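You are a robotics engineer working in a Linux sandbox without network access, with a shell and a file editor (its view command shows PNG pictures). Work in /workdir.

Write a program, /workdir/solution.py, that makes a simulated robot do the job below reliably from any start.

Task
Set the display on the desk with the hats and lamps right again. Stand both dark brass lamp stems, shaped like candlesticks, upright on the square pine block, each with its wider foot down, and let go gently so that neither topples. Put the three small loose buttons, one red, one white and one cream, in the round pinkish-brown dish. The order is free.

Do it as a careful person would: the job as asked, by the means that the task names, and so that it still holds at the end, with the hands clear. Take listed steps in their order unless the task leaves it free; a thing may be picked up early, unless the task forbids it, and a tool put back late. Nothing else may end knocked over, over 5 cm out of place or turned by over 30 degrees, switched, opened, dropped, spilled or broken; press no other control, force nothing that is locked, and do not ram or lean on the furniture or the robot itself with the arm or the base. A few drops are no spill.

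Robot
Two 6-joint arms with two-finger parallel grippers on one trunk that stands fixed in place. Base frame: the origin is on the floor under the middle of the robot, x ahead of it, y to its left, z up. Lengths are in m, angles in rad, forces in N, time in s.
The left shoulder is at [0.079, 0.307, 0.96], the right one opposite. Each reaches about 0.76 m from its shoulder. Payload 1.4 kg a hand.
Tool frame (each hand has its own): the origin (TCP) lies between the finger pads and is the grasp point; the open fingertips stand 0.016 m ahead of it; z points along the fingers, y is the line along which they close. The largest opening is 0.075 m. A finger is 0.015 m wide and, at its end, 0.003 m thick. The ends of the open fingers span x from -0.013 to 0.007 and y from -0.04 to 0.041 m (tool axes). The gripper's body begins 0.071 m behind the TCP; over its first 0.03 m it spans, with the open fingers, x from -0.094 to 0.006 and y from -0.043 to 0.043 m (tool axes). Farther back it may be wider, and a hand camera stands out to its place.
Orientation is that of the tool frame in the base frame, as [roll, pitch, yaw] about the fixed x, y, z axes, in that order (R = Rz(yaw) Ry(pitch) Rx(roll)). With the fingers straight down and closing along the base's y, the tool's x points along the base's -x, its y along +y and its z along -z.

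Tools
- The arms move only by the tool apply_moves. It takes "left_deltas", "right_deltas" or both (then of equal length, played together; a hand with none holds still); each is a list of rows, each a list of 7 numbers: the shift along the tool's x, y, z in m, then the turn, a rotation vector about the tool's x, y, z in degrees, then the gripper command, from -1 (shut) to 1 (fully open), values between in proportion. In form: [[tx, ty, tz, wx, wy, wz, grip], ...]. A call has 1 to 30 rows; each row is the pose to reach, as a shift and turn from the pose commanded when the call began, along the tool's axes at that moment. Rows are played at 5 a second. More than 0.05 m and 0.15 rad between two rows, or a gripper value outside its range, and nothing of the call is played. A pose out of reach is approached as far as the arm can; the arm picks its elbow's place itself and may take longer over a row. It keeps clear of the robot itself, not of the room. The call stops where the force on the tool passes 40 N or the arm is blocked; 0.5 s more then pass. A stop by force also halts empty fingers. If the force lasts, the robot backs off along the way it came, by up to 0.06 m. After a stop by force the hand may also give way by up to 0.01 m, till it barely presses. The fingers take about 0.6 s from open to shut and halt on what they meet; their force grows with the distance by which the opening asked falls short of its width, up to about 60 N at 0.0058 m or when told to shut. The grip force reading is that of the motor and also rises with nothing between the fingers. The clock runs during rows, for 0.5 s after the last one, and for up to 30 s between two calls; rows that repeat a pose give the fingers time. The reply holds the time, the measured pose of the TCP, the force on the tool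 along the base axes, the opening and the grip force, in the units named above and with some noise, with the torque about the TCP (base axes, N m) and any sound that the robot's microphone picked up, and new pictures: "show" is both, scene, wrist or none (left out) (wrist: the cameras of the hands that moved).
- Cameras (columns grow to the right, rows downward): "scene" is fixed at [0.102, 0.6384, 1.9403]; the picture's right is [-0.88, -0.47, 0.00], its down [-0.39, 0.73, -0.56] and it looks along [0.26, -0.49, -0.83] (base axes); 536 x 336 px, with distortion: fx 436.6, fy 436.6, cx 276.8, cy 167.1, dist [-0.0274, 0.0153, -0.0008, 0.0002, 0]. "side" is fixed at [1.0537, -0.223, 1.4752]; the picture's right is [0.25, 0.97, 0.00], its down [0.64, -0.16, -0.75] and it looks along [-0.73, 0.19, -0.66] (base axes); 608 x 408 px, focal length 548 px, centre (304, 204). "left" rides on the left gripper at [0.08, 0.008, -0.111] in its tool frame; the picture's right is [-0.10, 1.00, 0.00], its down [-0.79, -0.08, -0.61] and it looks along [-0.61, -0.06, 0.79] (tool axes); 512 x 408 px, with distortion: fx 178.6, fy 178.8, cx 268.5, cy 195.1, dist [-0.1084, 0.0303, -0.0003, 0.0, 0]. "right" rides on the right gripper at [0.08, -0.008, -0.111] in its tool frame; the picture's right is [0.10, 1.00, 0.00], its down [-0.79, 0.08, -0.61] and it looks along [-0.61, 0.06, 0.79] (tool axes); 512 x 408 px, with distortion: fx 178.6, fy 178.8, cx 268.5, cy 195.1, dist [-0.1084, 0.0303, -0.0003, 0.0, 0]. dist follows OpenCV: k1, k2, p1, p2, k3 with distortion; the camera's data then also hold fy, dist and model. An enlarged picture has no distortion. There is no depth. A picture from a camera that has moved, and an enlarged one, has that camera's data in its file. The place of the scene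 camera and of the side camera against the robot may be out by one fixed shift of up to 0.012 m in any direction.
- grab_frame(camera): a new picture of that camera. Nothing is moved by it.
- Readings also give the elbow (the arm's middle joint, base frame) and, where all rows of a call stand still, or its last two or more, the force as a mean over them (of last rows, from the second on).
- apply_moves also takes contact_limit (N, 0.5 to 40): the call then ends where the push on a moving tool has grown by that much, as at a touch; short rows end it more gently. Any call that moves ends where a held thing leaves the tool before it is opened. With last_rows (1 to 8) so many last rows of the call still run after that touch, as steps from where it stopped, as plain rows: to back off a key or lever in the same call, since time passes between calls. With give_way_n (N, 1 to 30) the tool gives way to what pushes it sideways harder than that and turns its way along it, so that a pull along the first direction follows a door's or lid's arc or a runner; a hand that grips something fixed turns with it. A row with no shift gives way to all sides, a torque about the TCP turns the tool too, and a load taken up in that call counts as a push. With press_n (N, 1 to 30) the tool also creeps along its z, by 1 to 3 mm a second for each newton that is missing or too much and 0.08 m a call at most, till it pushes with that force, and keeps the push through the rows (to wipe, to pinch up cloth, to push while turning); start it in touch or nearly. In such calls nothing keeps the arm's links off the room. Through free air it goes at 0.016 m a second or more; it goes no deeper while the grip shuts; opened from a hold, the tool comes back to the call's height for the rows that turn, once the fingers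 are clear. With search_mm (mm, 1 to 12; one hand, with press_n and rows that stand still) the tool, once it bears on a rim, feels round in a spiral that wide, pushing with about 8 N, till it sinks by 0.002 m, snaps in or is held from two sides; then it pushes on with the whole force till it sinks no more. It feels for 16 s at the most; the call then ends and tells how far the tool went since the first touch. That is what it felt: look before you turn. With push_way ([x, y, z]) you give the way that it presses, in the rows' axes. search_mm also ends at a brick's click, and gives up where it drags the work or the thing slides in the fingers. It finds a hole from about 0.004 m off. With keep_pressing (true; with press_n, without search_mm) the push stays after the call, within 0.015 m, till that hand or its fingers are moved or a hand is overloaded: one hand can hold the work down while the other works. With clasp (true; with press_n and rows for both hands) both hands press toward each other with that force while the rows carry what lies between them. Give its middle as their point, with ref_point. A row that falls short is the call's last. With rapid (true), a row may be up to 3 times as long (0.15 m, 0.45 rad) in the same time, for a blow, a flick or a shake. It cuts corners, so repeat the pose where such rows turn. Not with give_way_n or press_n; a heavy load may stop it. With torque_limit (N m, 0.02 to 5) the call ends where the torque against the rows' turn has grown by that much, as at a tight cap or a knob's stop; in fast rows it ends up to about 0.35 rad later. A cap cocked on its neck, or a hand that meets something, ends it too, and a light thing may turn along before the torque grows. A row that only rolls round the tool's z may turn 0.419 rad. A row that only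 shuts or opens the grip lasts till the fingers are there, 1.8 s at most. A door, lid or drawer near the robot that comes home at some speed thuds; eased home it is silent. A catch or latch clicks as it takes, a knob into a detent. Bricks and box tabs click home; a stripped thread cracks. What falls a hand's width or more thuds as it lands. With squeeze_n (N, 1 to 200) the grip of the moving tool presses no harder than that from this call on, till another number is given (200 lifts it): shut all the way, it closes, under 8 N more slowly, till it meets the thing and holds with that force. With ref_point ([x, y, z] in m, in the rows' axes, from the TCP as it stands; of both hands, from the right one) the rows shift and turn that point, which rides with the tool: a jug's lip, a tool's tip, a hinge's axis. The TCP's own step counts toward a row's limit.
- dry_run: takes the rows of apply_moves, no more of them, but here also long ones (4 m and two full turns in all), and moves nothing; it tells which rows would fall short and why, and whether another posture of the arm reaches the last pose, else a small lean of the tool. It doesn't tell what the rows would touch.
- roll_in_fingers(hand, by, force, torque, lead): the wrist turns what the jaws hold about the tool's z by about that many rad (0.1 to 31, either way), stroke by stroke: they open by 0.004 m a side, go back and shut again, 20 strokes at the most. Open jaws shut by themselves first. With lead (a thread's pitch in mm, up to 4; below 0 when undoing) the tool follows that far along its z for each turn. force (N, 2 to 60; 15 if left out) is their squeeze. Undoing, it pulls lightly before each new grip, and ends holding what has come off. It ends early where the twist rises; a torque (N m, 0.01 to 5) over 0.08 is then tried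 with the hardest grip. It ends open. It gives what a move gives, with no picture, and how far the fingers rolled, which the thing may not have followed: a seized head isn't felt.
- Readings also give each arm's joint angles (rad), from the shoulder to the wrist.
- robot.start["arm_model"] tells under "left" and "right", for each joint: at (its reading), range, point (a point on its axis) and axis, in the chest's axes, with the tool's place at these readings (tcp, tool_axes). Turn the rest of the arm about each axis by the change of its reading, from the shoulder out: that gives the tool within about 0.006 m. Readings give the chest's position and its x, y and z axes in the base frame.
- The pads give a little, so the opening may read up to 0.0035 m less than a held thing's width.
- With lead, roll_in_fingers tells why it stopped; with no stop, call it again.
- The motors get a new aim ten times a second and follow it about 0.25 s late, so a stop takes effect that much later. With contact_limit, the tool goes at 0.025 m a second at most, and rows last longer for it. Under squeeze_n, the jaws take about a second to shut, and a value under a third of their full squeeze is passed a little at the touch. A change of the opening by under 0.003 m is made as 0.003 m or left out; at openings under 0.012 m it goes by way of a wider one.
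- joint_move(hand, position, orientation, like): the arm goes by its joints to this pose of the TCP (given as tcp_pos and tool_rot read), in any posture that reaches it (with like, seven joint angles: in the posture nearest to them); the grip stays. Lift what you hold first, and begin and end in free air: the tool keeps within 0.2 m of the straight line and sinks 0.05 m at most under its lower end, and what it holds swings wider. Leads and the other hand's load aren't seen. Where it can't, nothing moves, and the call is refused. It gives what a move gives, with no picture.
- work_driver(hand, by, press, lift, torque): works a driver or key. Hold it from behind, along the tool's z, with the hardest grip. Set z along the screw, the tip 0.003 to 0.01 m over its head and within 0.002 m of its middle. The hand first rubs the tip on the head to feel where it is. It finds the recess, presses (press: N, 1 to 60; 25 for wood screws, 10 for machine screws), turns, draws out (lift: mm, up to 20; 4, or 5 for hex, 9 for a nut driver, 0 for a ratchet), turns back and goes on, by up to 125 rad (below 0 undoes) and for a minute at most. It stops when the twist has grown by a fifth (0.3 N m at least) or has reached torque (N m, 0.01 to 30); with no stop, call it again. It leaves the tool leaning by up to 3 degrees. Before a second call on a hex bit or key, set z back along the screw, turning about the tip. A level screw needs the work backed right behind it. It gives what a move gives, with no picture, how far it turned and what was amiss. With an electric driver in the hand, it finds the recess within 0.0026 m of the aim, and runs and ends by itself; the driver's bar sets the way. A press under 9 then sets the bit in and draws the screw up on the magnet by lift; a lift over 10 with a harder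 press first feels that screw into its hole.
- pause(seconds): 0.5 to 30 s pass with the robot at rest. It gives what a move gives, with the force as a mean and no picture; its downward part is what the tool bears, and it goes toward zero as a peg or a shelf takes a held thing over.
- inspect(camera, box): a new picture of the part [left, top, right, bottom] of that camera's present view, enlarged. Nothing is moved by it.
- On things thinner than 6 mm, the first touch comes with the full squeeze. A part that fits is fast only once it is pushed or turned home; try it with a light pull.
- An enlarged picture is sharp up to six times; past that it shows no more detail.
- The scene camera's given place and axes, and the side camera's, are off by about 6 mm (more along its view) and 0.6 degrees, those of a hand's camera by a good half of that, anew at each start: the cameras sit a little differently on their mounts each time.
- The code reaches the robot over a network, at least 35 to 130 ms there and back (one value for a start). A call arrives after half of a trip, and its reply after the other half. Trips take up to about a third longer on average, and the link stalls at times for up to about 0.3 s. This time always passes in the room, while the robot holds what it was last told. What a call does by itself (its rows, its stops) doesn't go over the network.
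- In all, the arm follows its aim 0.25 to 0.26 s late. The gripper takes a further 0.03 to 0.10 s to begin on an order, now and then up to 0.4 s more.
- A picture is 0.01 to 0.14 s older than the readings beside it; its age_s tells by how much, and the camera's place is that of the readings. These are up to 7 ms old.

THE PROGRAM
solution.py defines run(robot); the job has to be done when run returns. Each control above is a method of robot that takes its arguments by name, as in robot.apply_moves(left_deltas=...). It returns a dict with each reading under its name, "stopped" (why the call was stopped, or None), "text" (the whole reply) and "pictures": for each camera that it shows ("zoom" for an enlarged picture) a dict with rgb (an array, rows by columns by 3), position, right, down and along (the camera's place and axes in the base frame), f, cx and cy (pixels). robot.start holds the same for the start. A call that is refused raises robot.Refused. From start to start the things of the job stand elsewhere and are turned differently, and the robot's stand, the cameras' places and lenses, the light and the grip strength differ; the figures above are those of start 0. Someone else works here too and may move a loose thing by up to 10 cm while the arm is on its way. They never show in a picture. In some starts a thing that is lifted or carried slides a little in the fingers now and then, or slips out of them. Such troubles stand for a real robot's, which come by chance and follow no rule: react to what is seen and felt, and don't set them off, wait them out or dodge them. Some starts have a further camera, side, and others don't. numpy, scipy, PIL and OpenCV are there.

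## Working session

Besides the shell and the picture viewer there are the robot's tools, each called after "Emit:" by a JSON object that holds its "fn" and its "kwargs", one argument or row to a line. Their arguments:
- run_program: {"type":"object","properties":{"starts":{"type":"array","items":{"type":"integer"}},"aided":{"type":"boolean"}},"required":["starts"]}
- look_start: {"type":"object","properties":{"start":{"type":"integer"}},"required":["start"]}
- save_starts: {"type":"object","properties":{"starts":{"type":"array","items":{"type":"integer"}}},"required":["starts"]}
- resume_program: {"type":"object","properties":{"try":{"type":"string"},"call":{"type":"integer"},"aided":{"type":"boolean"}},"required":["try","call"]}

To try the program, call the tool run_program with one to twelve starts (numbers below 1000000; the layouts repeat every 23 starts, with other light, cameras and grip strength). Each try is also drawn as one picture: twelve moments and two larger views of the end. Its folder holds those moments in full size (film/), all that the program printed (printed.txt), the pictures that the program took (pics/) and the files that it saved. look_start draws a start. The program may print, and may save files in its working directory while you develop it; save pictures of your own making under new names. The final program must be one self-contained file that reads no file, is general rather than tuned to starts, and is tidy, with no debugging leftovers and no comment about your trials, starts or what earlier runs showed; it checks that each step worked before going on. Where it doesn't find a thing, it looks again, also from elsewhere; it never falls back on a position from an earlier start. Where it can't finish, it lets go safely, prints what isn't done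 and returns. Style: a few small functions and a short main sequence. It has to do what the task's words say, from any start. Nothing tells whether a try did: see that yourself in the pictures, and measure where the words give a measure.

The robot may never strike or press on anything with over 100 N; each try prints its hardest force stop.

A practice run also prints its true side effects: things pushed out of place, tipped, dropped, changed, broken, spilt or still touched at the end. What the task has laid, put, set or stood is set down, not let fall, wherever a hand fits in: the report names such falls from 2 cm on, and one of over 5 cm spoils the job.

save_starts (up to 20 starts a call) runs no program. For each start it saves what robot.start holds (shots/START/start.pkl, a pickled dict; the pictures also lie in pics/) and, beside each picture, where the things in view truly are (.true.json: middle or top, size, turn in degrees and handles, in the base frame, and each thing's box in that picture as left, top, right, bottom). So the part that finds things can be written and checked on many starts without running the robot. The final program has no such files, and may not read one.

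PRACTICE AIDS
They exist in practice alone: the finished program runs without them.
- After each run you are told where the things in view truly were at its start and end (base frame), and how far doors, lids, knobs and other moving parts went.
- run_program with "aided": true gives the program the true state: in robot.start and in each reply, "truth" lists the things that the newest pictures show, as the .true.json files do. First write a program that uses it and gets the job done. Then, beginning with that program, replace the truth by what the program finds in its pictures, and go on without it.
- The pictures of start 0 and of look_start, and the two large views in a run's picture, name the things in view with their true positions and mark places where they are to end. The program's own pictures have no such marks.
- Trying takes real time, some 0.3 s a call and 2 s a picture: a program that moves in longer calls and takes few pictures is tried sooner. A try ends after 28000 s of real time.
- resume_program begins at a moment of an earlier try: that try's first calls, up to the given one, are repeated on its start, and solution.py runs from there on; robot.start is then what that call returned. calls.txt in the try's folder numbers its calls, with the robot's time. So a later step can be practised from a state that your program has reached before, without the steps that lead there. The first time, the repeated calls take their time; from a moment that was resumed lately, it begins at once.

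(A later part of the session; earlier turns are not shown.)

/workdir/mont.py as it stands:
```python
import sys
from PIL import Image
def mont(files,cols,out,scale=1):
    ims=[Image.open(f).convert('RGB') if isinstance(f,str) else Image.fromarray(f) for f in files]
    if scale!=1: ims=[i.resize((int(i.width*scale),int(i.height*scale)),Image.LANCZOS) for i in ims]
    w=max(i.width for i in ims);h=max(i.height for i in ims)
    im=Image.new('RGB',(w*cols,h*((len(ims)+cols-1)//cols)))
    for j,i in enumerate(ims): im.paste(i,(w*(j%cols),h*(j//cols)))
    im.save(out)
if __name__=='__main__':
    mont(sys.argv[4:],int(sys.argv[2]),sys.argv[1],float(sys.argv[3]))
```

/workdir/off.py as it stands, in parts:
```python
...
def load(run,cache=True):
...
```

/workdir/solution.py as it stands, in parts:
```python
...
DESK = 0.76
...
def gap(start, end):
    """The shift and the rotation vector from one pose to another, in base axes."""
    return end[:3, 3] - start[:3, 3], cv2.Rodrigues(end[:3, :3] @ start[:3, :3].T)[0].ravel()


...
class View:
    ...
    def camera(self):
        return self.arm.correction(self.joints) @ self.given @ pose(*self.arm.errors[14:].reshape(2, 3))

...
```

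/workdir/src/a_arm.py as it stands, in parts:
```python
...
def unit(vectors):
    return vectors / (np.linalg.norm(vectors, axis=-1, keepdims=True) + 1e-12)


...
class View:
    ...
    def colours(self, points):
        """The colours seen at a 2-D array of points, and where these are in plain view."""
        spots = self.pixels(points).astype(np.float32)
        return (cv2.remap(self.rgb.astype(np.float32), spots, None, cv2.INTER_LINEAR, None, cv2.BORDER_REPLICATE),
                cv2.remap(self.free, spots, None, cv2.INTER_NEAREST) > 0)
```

View /workdir/pics/m.png

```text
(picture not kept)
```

```bash
cd /workdir; cat > src/d_map.py <<'E'


def surfaces(views, cell=0.008):
    """Points on what stands on and around the desk, where many stereo pairs agree."""
    matcher = cv2.StereoSGBM_create(0, 160, 5, 300, 2400, disp12MaxDiff=1, uniquenessRatio=8,
                                    speckleWindowSize=100, speckleRange=2, mode=cv2.STEREO_SGBM_MODE_HH)
    columns, rows = np.meshgrid(np.arange(-360, 260), np.arange(-200, 200))
    slopes, hits = np.dstack([columns / 200, rows / 200, np.ones(rows.shape)]), []
    for pair in itertools.permutations(views, 2):
        origin, base = pair[0].camera[:3, 3], gap(pair[0].camera, pair[1].camera)[0]
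        down = np.cross(unit([0.55, -0.1, DESK + 0.1] - origin), unit(base))
        if not 0.04 < np.linalg.norm(base) < 0.18 or np.linalg.norm(down) < 0.7:
            continue
        rays = slopes @ unit(np.array([base, down, np.cross(base, down)]))
        (one, seen), (other, also) = (view.colours(view.camera[:3, 3] + rays) for view in pair)
        shift = matcher.compute(*(np.sqrt(255 * image).astype(np.uint8) for image in (one, other))) / 16
        seen &= (shift > 1) & np.take_along_axis(also, (columns + 359 - shift).astype(int).clip(0), 1)
        points = origin + rays[seen] * 200 * np.linalg.norm(base) / shift[seen, None]
        inside = ((points > [0.15, -0.7, DESK]) & (points < [0.9, 0.5, 1.25])).all(axis=1)
        hits.append(np.unique(np.round(points[inside] / cell).astype(int), axis=0))
    cells, votes = np.unique(np.vstack(hits), axis=0, return_counts=True)
    return cells * cell, votes, len(hits)
E
cat > t7.py <<'E'
from off import *
ims=[]
def topview(P,s=3):
    im=np.zeros((94*s*2,150*s*2,3),np.uint8)
    P=P[np.argsort(P[:,2])]; col=cv2.applyColorMap(np.clip((P[:,2]-DESK)/.42*255,0,255).astype(np.uint8)[None],cv2.COLORMAP_TURBO)[0,:,::-1]
    for p,c in zip(P,col): cv2.circle(im,(int((.5-p[1])*250*s),int((.9-p[0])*250*s)),s,c.tolist(),-1)
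    return im
if __name__=='__main__':
  for run in ('runs/006_start1','runs/006_start14','runs/006_start11'):
    arms,views,T=load(run); t=time.time(); P,v,n=surfaces(views); print(n,time.time()-t)
    ims+=[topview(P[v>=k],2) for k in(3,5,8)]
  mont(ims,3,'pics/m.png')
E
export OMP_NUM_THREADS=1; time python3 t7.py
```

```text
176 27.62116241455078
179 27.316484928131104
181 27.39983630180359
real	1m23.533s
user	1m11.131s
sys	0m13.541s
```

View /workdir/pics/m.png

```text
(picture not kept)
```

```bash
cd /workdir; ls; cat src/a_arm.py
```

```text
an1.py
an2.py
ba.pkl
ba.py
cache
devlib.py
lay.py
manh.py
mont.py
o1.txt
o2.txt
off.py
pics
probe.py
research.pkl
runs
shots
solution.py
src
start0
t1.py
t2.py
t3.py
t4.py
t5.py
t6.py
t7.py
truepose.py
"""Stand both lamp stems on the pine block and put the three buttons in the dish."""
import itertools
from dataclasses import dataclass

import cv2
import numpy as np
from scipy import ndimage
from scipy.optimize import least_squares
from scipy.signal import fftconvolve
from scipy.spatial.transform import Rotation

DESK = 0.76
UP = np.array([0.0, 0.0, 1.0])
OPEN = 0.075
# Likely sizes of an arm's errors: joint offsets, joint sags, base shift and turn, camera shift and turn.
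ERROR_SIZES = np.repeat([0.05, 0.02, 0.007, 0.01, 0.003, 0.005], [7, 7, 3, 3, 3, 3])


# ---------------------------------------------------------------- geometry

def pose(position=(0, 0, 0), turn=(0, 0, 0)):
    """A 4x4 pose from a position and a rotation matrix or vector."""
    out = np.eye(4)
    out[:3, :3] = turn if np.ndim(turn) == 2 else cv2.Rodrigues(np.array(turn, float))[0]
    out[:3, 3] = position
    return out


def placed(frame, points):
    return np.asarray(points) @ frame[:3, :3].T + frame[:3, 3]


def unit(vectors):
    return vectors / (np.linalg.norm(vectors, axis=-1, keepdims=True) + 1e-12)


def gap(start, end):
    """The shift and the rotation vector from one pose to another, in base axes."""
    return end[:3, 3] - start[:3, 3], cv2.Rodrigues(end[:3, :3] @ start[:3, :3].T)[0].ravel()


def between(start, end, share):
    shift, turn = gap(start, end)
    return pose(start[:3, 3] + share * shift, pose(turn=share * turn)[:3, :3] @ start[:3, :3])


def hand_pose(position, heading, tilt, roll=0):
    """Fingers down, then swung forward by tilt toward heading (degrees)."""
    turn = Rotation.from_euler("ZYZ", [heading, 180 - tilt, roll], degrees=True)
    return pose(position, turn.as_matrix())


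def hand_parts(opening):
    """Corners of the hand's convex parts in the tool frame: fingers, body, barrel, camera."""
    def box(*spans):
        return np.array(list(itertools.product(*spans)))
    finger = np.vstack([box((-0.01, 0.007), (0, 0.004), [0.016]),
                        box((-0.09, 0.007), (0, 0.026), (-0.058, -0.075))]) + [0, opening / 2, 0]
    return [finger, finger * [1, -1, 1], box((-0.094, 0.007), (-0.045, 0.045), (-0.071, -0.095)),
            box((-0.076, -0.014), (-0.03, 0.03), (-0.09, -0.17)),
            box((-0.014, 0.1), (-0.018, 0.018), (-0.108, -0.135))]


# ---------------------------------------------------------------- arms and cameras

class Arm:
    """One arm. Its poses are true ones: the readings corrected by the calibration."""

    def __init__(self, robot, side):
        self.robot, self.side, self.reply = robot, side, robot.start
        model = robot.start["arm_model"][side]
        chest = pose(robot.start["chest position"], np.transpose(robot.start["chest axes"]))
        self.axes = unit(np.array(model["axis"]) @ chest[:3, :3].T)
        self.pivots = placed(chest, model["point"])
        self.rest = np.array(model["at"])
        self.home = chest @ pose(model["tcp"], np.transpose(model["tool_axes"]))
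        self.limits = np.array(model["range"])
        self.set_errors(np.zeros(len(ERROR_SIZES)))
        self.opening = OPEN

    def set_errors(self, errors):
        self.errors = errors
        self.offsets, self.sags = errors[:7], errors[7:14]
        self.base, self.mount = (pose(*part) for part in errors[14:].reshape(2, 2, 3))

    def read(self, name):
        return np.array(self.reply[f"{self.side}_{name}"])

    def chain(self, joints):
        """The tool's pose and each joint's axis and pivot at these joint angles."""
        frame, axes, pivots = np.eye(4), [], []
        for axis, pivot, angle in zip(self.axes, self.pivots, joints - self.rest):
            axes.append(frame[:3, :3] @ axis)
            pivots.append(placed(frame, pivot))
            step = pose(turn=axis * angle)
            step[:3, 3] = pivot - step[:3, :3] @ pivot
            frame = frame @ step
        return frame @ self.home, np.array(axes), np.array(pivots)

    def correction(self, joints):
        """What turns a pose read at these joint angles into the true one."""
        tool, axes, pivots = self.chain(joints)
        lever = np.cross(axes, placed(tool, [-0.044, 0, -0.12]) - pivots)[:, 2]
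        return self.base @ self.chain(joints + self.offsets - self.sags * lever)[0] @ np.linalg.inv(tool)

    def solve(self, target, joints):
        """The joint angles for a pose, starting from the given ones; None if out of reach."""
        for _ in range(25):
            tool, axes, pivots = self.chain(joints)
            miss = np.concatenate(gap(tool, target))
            if np.abs(miss).max() < 2e-4:
                return joints
            jacobian = np.hstack([np.cross(axes, tool[:3, 3] - pivots), axes])
            step = jacobian @ np.linalg.solve(jacobian.T @ jacobian + 1e-5 * np.eye(6), miss)
            joints = joints + step / max(1, np.abs(step).max() / 0.5)
        return None

    @property
    def reading(self):
        return pose(self.read("tcp_pos"), Rotation.from_euler("xyz", self.read("tool_rot")).as_matrix())

    @property
    def tool(self):
        return self.correction(self.read("joint angles")) @ self.reading

    def play(self, rows, **options):
        grip = 2 * self.opening / OPEN - 1
        options[f"{self.side}_deltas"] = [[*map(float, row), grip] for row in rows]
        self.reply = self.robot.apply_moves(**options)
        return self.reply["stopped"]

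    def move(self, target, speed=0.15, **options):
        """Go straight to a true pose; returns why the move was stopped, if it was."""
        joints = self.read("joint angles")
        there = self.solve(np.linalg.inv(self.correction(joints)) @ target, joints)
        aim = np.linalg.inv(self.correction(joints if there is None else there)) @ target
        shift, turn = (self.reading[:3, :3].T @ part for part in gap(self.reading, aim))
        count = int(min(29, 1 + max(np.linalg.norm(shift) / speed * 5, np.linalg.norm(turn) / 0.12)))
        shares = np.minimum(np.arange(1, count + 2) / count, 1)
        return self.play(np.outer(shares, [*shift, *np.degrees(turn)]), **options)

    def look(self, centre=None, radius=None):
        """A picture from the hand: the whole view, or enlarged round a ball in the room."""
        if centre is None:
            return View(self, self.robot.grab_frame(camera=self.side)["pictures"][self.side])
        first = View(self, self.robot.start["pictures"][self.side])
        first.given = self.reading @ np.linalg.inv(self.home) @ first.given
        ball = first.pixels(centre + radius * np.vstack([np.eye(3), -np.eye(3)]))
        size = np.array(first.rgb.shape[1::-1])
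        half = size / 2 * np.clip((np.ptp(ball, axis=0) / size).max(), 1 / 5, 0.7)
        middle = np.clip(ball.mean(axis=0), half, size - half)
        box = [int(edge) for edge in (*(middle - half), *(middle + half))]
        return View(self, self.robot.inspect(camera=self.side, box=box)["pictures"]["zoom"])


class View:
    """A hand camera's picture, with the lens and the posture it was taken in."""

    def __init__(self, arm, picture):
        self.arm, self.joints, self.rgb = arm, arm.read("joint angles"), picture["rgb"]
        self.given = pose(picture["position"], np.transpose([picture[k] for k in ("right", "down", "along")]))
        self.lens = np.array([[picture["f"], 0, picture["cx"] - 0.5],
                              [0, picture.get("fy", picture["f"]), picture["cy"] - 0.5], [0, 0, 1]])
        self.distortion = np.array(picture.get("dist", np.zeros(5)), float)
        self.locate()
        self.free = np.ones(self.rgb.shape[:2], np.uint8)
        for part in hand_parts(arm.read("grip_width"))[:-1]:
            outline = cv2.convexHull(self.pixels(placed(arm.tool, part)).astype(np.int32))
            cv2.fillConvexPoly(self.free, outline, 0)
        self.free = cv2.erode(self.free, None, iterations=int(picture["f"] / 50))

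    def locate(self):
        self.camera = self.arm.correction(self.joints) @ self.given @ self.arm.mount

    def pixels(self, points):
        local = placed(np.linalg.inv(self.camera), points)
        flat = np.clip(local[..., :2] / np.maximum(local[..., 2:], 1e-3), -9, 9)
        square = (flat ** 2).sum(axis=-1, keepdims=True)
        k1, k2, p1, p2, _ = self.distortion
        flat = flat * (1 + k1 * square + k2 * square ** 2 + 2 * flat @ [[p2], [p1]]) + square * [p2, p1]
        return flat * np.diag(self.lens)[:2] + self.lens[:2, 2]

    def rays(self, pixels):
        flat = cv2.undistortPointsIter(np.reshape(pixels, (-1, 1, 2)).astype(float), self.lens,
                                       self.distortion, None, None, (cv2.TERM_CRITERIA_COUNT, 40, 0))
        return unit(np.insert(flat[:, 0], 2, 1, axis=1))

    def colours(self, points):
        """The colours seen at a 2-D array of points, and where these are in plain view."""
        spots = self.pixels(points).astype(np.float32)
        return (cv2.remap(self.rgb.astype(np.float32), spots, None, cv2.INTER_LINEAR, None, cv2.BORDER_REPLICATE),
                cv2.remap(self.free, spots, None, cv2.INTER_NEAREST) > 0)
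```

```bash
cd /workdir; cat src/b_cal.py src/c_see.py src/d_map.py
```

```text
def landmarks(view):
    grey = np.sqrt(cv2.cvtColor(view.rgb, cv2.COLOR_RGB2GRAY) * 255.0).astype(np.uint8)
    finder = cv2.SIFT_create(contrastThreshold=0.02, enable_precise_upscale=True)
    spots, looks = finder.detectAndCompute(grey, view.free)
    return view.rays([spot.pt for spot in spots]), np.sqrt(looks / looks.sum(axis=1, keepdims=True))


def calibrate(arms, views):
    """Fit the joints' and camera mounts' errors so that rays to the same landmark meet."""
    marks, pairs = [landmarks(view) for view in views], []
    for i, j in itertools.combinations(range(len(views)), 2):
        found = [(i, j, marks[i][0][best.queryIdx], marks[j][0][best.trainIdx])
                 for best, second in cv2.BFMatcher().knnMatch(marks[i][1], marks[j][1], k=2)
                 if best.distance < 0.7 * second.distance]
        if len(found) >= 10 and np.linalg.norm(gap(views[i].camera, views[j].camera)[0]) > 0.03:
            pairs += found
    first, second, first_ray, second_ray = (np.array(column) for column in zip(*pairs))
    spread = np.tile(ERROR_SIZES, len(arms))

    def misses(errors, tolerance):
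        for arm, own in zip(arms, np.split(errors * spread, len(arms))):
            arm.set_errors(own)
        for view in views:
            view.locate()
        cameras = np.array([view.camera for view in views])
        one = np.einsum("nij,nj->ni", cameras[first, :3, :3], first_ray)
        other = np.einsum("nij,nj->ni", cameras[second, :3, :3], second_ray)
        base = unit(cameras[second, :3, 3] - cameras[first, :3, 3])
        normals = np.cross(base, [one, other])
        miss = (normals[0] * other).sum(axis=1) / np.sqrt((normals ** 2).sum(axis=(0, 2))) / tolerance
        return np.concatenate([np.sign(miss) * np.sqrt(np.log1p(miss ** 2)), errors])

    errors = np.zeros(len(spread))
    for tolerance in (0.03, 0.008, 0.003):
        fit = least_squares(misses, errors, args=(tolerance,), max_nfev=12, ftol=1e-5)
        errors = fit.x
    return np.mean(np.abs(misses(errors, 0.003)) < 1), len(first)


# ---------------------------------------------------------------- finding things

def lathe(*profile):
    """The convex pieces of a round thing, from (height, radius) pairs."""
    angles = np.linspace(0, 2 * np.pi, 32, endpoint=False)
    rings = [np.column_stack([r * np.cos(angles), r * np.sin(angles), 0 * angles + z]) for z, r in profile]
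    return [np.vstack(pair) for pair in zip(rings, rings[1:])]


SHAPES = {
    "button": lathe((0.0007, 0.0108), (0.0043, 0.0108)),
    "dish": lathe((0, 0.025), (0.0235, 0.0495)),
    "block": [np.array(list(itertools.product((-0.0645, 0.0645), (-0.0645, 0.0645), (0.001, 0.034))))],
    "stem": lathe((0, 0.0215), (0.006, 0.0215), (0.014, 0.009), (0.052, 0.0078), (0.071, 0.015),
                  (0.09, 0.008), (0.131, 0.0093), (0.14, 0.0168), (0.145, 0.001)),
}


def tones(colours):
    """Brightness, redness and yellowness on a logarithmic scale."""
    return np.log(colours + 12) @ np.float32([[1 / 3, 3, 0], [1 / 3, -3, 2], [1 / 3, 0, -2]])


def outline(view, kind, frame):
    """Points on a thing's outline (its own frame) and their outward directions in the picture."""
    covered, points, normals = np.zeros_like(view.free), [], []
    for piece in SHAPES[kind]:
        flat = view.pixels(placed(frame, piece))
        order = cv2.convexHull(flat.astype(np.float32), returnPoints=False).ravel()
        cv2.fillConvexPoly(covered, (16 * flat[order]).astype(np.int32), 1, shift=4)
        order = np.append(order, order[0])
        sides = np.diff(flat[order], axis=0)
        run = np.append(0, np.cumsum(np.linalg.norm(sides, axis=1)))
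        stops = np.arange(0, run[-1], max(1.5, run[-1] / 100))
        points.append(np.transpose([np.interp(stops, run, column) for column in piece[order].T]))
        normals.append(unit(sides @ [[0, -1], [1, 0]])[np.searchsorted(run[:-1], stops, "right") - 1])
    points, normals = np.vstack(points), np.vstack(normals)
    outside = view.pixels(placed(frame, points)) + 1.8 * normals
    seen = ndimage.map_coordinates(view.free & ~covered, outside.T[::-1], order=0) > 0
    return points[seen], normals[seen]


def edges(view, kind, frame, reach):
    """For each outline point: how far off (m) the nearest edge lies, its strength, and
    how the point moves toward it with a shift and turn of the thing."""
    points, normals = outline(view, kind, frame)
    if len(points) < 8:
        return np.zeros((0, 8))
    points = placed(frame, points)
    spots = view.pixels(points)
    slope = ((view.pixels(points[:, None] + 1e-4 * np.eye(3)) - spots[:, None]) * normals[:, None]).sum(2) * 1e4
    scale = np.linalg.norm(slope, axis=1, keepdims=True)
    steps = np.arange(-20, 21) * np.maximum(reach / 8, 0.5 / scale)
    across = (spots[:, None] + (steps * scale)[..., None] * normals[:, None]).astype(np.float32)
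    profile = tones(cv2.remap(view.rgb.astype(np.float32), across, None, cv2.INTER_LINEAR, None, cv2.BORDER_REPLICATE))
    change = np.linalg.norm(ndimage.gaussian_filter(profile, (1, 1, 0), order=(0, 1, 0)), axis=2)
    change *= cv2.remap(view.free, across, None, cv2.INTER_NEAREST)
    peaks = change * (change == ndimage.maximum_filter1d(change, 3))
    merit = peaks ** 2 / (peaks ** 2 + 0.04 ** 2) * np.exp(-0.5 * (steps / np.maximum(reach, 1 / scale)) ** 2)
    offsets = np.take_along_axis(steps, (merit * np.sqrt(peaks)).argmax(axis=1)[:, None], 1)
    return np.column_stack([offsets, merit.max(axis=1), slope / scale, np.cross(points - frame[:3, 3], slope / scale)])


def fitted(views, kind, frame, slack=(0.01, 0.01, 0.004, 0, 0, 0), reach=0.005):
    """The pose near frame in which the thing's outline lies on edges, and the share that does."""
    slack = np.array(slack)
    for width in np.geomspace(reach, 0.001, 6):
        rows = np.vstack([edges(view, kind, frame, width) for view in views])
        if len(rows) < 20:
            return frame, 0.0
        offsets, merit, slopes, change = rows[:, 0], rows[:, 1], rows[:, 2:] * slack, np.zeros(6)
        for _ in range(4):
            weighted = slopes.T * merit * 30 / len(rows) / (width ** 2 + 4 * (offsets - slopes @ change) ** 2)
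            change = np.linalg.solve(weighted @ slopes + np.eye(6), weighted @ offsets)
        shift, turn = np.split(change * slack, 2)
        frame = pose(frame[:3, 3] + shift, pose(turn=turn)[:3, :3] @ frame[:3, :3])
    return frame, merit.mean()


def edge_field(image, floor):
    """Edges as complex numbers: their size saturates at 1, their angle is twice the edge's."""
    along_x, along_y = np.gradient(np.atleast_3d(cv2.GaussianBlur(image, (0, 0), 0.7)), axis=(0, 1))
    field = ((along_x + 1j * along_y) ** 2).sum(axis=2)
    return field / (np.abs(field) + floor ** 2)


def level_grid(height, step):
    x, y = np.meshgrid(np.arange(0.24, 0.86, step), np.arange(-0.62, 0.46, step), indexing="ij")
    return np.stack([x, y, np.full_like(x, height)], axis=-1)


def guesses(views, kind, rests, count):
    """The poses, of those given at x = y = 0, whose outline from above best matches the edges."""
    corners = placed(rests[0], np.vstack(SHAPES[kind]))
    widths = np.hypot(*corners.T[:2])
    grid = level_grid(corners[widths > widths.max() - 1e-4, 2].max(), 0.002)
    field, seen_by = 0, 0.1 * len(views)
    for view in views:
        colours, seen = view.colours(grid)
        seen &= unit(view.camera[:3, 3] - grid)[..., 2] > 0.35
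        field, seen_by = field + seen * edge_field(tones(colours), 0.06), seen_by + seen
    scores = []
    for rest in rests:
        shape = np.zeros((111, 111), np.float32)
        for piece in SHAPES[kind]:
            cells = (placed(rest, piece)[:, 1::-1] / 0.002 + 55) * 16
            cv2.fillConvexPoly(shape, cv2.convexHull(cells.astype(np.int32)), 1, shift=4)
        pattern = edge_field(shape, 1).conj()[::-1, ::-1]
        scores.append(fftconvolve(field / seen_by, pattern / np.abs(pattern).sum(), "same").real)
    best, turn = np.max(scores, axis=0), np.argmax(scores, axis=0)
    peaks = sorted(zip(*np.nonzero(best == ndimage.maximum_filter(best, 11))), key=lambda cell: -best[cell])
    return [(pose(grid[cell] * [1, 1, 0]) @ rests[turn[cell]], best[cell]) for cell in peaks[:count]]


def tint(views, kind, frame):
    """The thing's median brightness, redness and yellowness."""
    inner = np.vstack([0.6 * piece + 0.4 * piece.mean(axis=0) for piece in SHAPES[kind]])
    colours = [seen[0][seen[1]] for seen in (view.colours(placed(frame, inner)[None]) for view in views)]
    return np.median(tones(np.vstack(colours)), axis=0)


def surfaces(views, cell=0.008):
    """Points on what stands on and around the desk, where many stereo pairs agree."""
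    matcher = cv2.StereoSGBM_create(0, 160, 5, 300, 2400, disp12MaxDiff=1, uniquenessRatio=8,
                                    speckleWindowSize=100, speckleRange=2, mode=cv2.STEREO_SGBM_MODE_HH)
    columns, rows = np.meshgrid(np.arange(-360, 260), np.arange(-200, 200))
    slopes, hits = np.dstack([columns / 200, rows / 200, np.ones(rows.shape)]), []
    for pair in itertools.permutations(views, 2):
        origin, base = pair[0].camera[:3, 3], gap(pair[0].camera, pair[1].camera)[0]
        down = np.cross(unit([0.55, -0.1, DESK + 0.1] - origin), unit(base))
        if not 0.04 < np.linalg.norm(base) < 0.18 or np.linalg.norm(down) < 0.7:
            continue
        rays = slopes @ unit(np.array([base, down, np.cross(base, down)]))
        (one, seen), (other, also) = (view.colours(view.camera[:3, 3] + rays) for view in pair)
        shift = matcher.compute(*(np.sqrt(255 * image).astype(np.uint8) for image in (one, other))) / 16
        seen &= (shift > 1) & np.take_along_axis(also, (columns + 359 - shift).astype(int).clip(0), 1)
        points = origin + rays[seen] * 200 * np.linalg.norm(base) / shift[seen, None]
        inside = ((points > [0.15, -0.7, DESK]) & (points < [0.9, 0.5, 1.25])).all(axis=1)
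        hits.append(np.unique(np.round(points[inside] / cell).astype(int), axis=0))
    cells, votes = np.unique(np.vstack(hits), axis=0, return_counts=True)
    return cells * cell, votes, len(hits)
```

```bash
cd /workdir; cat probe.py off.py mont.py t3.py t7.py lay.py; ls runs cache
```

```text
import pickle
SURVEY = [(0.33,0.22,1.04,0,15,0),(0.40,0.20,1.03,-10,15,0),(0.42,0.12,1.00,-40,12,0),(0.36,0.12,1.12,20,30,0),
 (0.42,0.03,0.98,10,15,0),(0.40,-0.04,1.03,-10,38,0),(0.42,0.02,0.99,35,70,0),(0.33,0.08,0.99,70,25,0),(0.42,0.15,1.02,-5,55,-30),(0.30,0.15,1.02,20,20,30)]
def survey_pose(side,x,y,z,h,t,r):
    s=1 if side=='right' else -1
    return hand_pose([x,-s*y,z],s*h,t,s*r)
def run(robot):
    log=[]
    for side in('right','left'):
        a=Arm(robot,side)
        for k,s in enumerate(SURVEY):
            st=a.move(survey_pose(side,*s),show='wrist')
            if st: print(side,k,st)
            log.append((side,a.reply,a.reply['pictures'][side]))
            if k in(1,4):
                log.append((side,a.reply,robot.inspect(camera=side,box=[130,10,400,225])['pictures']['zoom']))
        a.move(a.home)
    pickle.dump((robot.start,log),open('log.pkl','wb'))
import pickle,time,sys,glob,os
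import numpy as np
np.set_printoptions(precision=2,suppress=True,linewidth=200)
for f in sorted(glob.glob('/workdir/src/*.py')): exec(compile(open(f).read(),f,'exec'))
from mont import mont
def load(run,cache=True):
    start,log=pickle.load(open(f'{run}/log.pkl','rb'))
    class R: pass
    R.start=start
    arms={s:Arm(R,s) for s in('right','left')}; views=[]
    for side,reply,pic in [(s,start,start['pictures'][s]) for s in arms]+log:
        arms[side].reply=reply; views.append(View(arms[side],pic))
    cf='cache/'+os.path.basename(run)+'.pkl'
    if cache and os.path.exists(cf):
        for a,e in zip(arms.values(),pickle.load(open(cf,'rb'))): a.set_errors(e)
        for v in views: v.locate()
    else:
        t=time.time(); q=calibrate(list(arms.values()),views); print(run,q,round(time.time()-t))
        os.makedirs('cache',exist_ok=True); pickle.dump([a.errors for a in arms.values()],open(cf,'wb'))
    return arms,views,start.get('truth')
def truths(T):
    out=[]
    for t in T:
        for k,n in(('button','button'),('dish','dish'),('block','plinth'),('stem','stem')):
            if n in t['name']: out.append((k,pose([*t['centre'][:2],t['foot_top_z'][0]],[0,0,np.radians(t['yaw'])]),t['name']))
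    return sorted(out,key=lambda o:o[0])
import sys
from PIL import Image
def mont(files,cols,out,scale=1):
    ims=[Image.open(f).convert('RGB') if isinstance(f,str) else Image.fromarray(f) for f in files]
    if scale!=1: ims=[i.resize((int(i.width*scale),int(i.height*scale)),Image.LANCZOS) for i in ims]
    w=max(i.width for i in ims);h=max(i.height for i in ims)
    im=Image.new('RGB',(w*cols,h*((len(ims)+cols-1)//cols)))
    for j,i in enumerate(ims): im.paste(i,(w*(j%cols),h*(j//cols)))
    im.save(out)
if __name__=='__main__':
    mont(sys.argv[4:],int(sys.argv[2]),sys.argv[1],float(sys.argv[3]))
from off import *
for run in sorted(glob.glob('runs/006_*')):
    arms,views,T=load(run); tr=truths(T); z=DESK; print(run)
    for k,n in(('block',2),('dish',3),('stem',6),('button',6)):
        o=''
        for g,s in guesses(views,k,[pose([0,0,z],[0,0,a]) for a in (np.arange(0,1.57,.06) if k=='block' else [0])],n):
            sl=(.01,.01,.01,0,0,.05*(k=='block'))
            f,m=fitted(views,k,g,sl)
            d=min((f[:3,3]-t[1][:3,3] for t in tr if t[0]==k),key=np.linalg.norm)
            if np.linalg.norm(d)<.035:
                if k=='block': z=f[2,3]
                fa=[fitted([v for v in views if v.arm is a],k,f,sl) for a in arms.values()]
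                o+=f'{s:.2f}/{m:.2f} {np.round(d*1000).astype(int)} d{np.round((fa[0][0]-fa[1][0])[:3,3]*1000).astype(int)} {tint(views,k,f).round(1)}; '
            else: o+=f'X{s:.2f}/{m:.2f}; '
        print('  ',k,o)
from off import *
ims=[]
def topview(P,s=3):
    im=np.zeros((94*s*2,150*s*2,3),np.uint8)
    P=P[np.argsort(P[:,2])]; col=cv2.applyColorMap(np.clip((P[:,2]-DESK)/.42*255,0,255).astype(np.uint8)[None],cv2.COLORMAP_TURBO)[0,:,::-1]
    for p,c in zip(P,col): cv2.circle(im,(int((.5-p[1])*250*s),int((.9-p[0])*250*s)),s,c.tolist(),-1)
    return im
if __name__=='__main__':
  for run in ('runs/006_start1','runs/006_start14','runs/006_start11'):
    arms,views,T=load(run); t=time.time(); P,v,n=surfaces(views); print(n,time.time()-t)
    ims+=[topview(P[v>=k],2) for k in(3,5,8)]
  mont(ims,3,'pics/m.png')
import json,glob,pickle,numpy as np
def things(i):
    out=[]
    for f in sorted(glob.glob(f'shots/{i}/pics/*.true.json')):
        for t in json.load(open(f))['things']:
            if not any(o['name']==t['name'] and o.get('centre')==t.get('centre') for o in out): out.append(t)
    return out
if __name__=='__main__':
  for i in range(26):
    s=pickle.load(open(f'shots/{i}/start.pkl','rb'))
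    print(i,list(s['pictures']),s['pictures']['scene']['position'],s['pictures']['scene']['f'],s['left_tcp_pos'],s['right_tcp_pos'])
    print('   ','; '.join(f"{t['name'][-11:]} {t['centre']} {int(t['yaw'])}"+(f" T{t['tilt']}" if t['tilt'] else '') for t in sorted(things(i),key=lambda t:t['name'])))
cache:
006_start0.pkl
006_start1.pkl
006_start11.pkl
006_start14.pkl
006_start15.pkl
006_start21.pkl
006_start4.pkl
006_start7.pkl

runs:
003_start3
004_start3
004_start4
004_start5
005_start3
006_start0
006_start1
006_start11
006_start14
006_start15
006_start21
006_start4
006_start7
```

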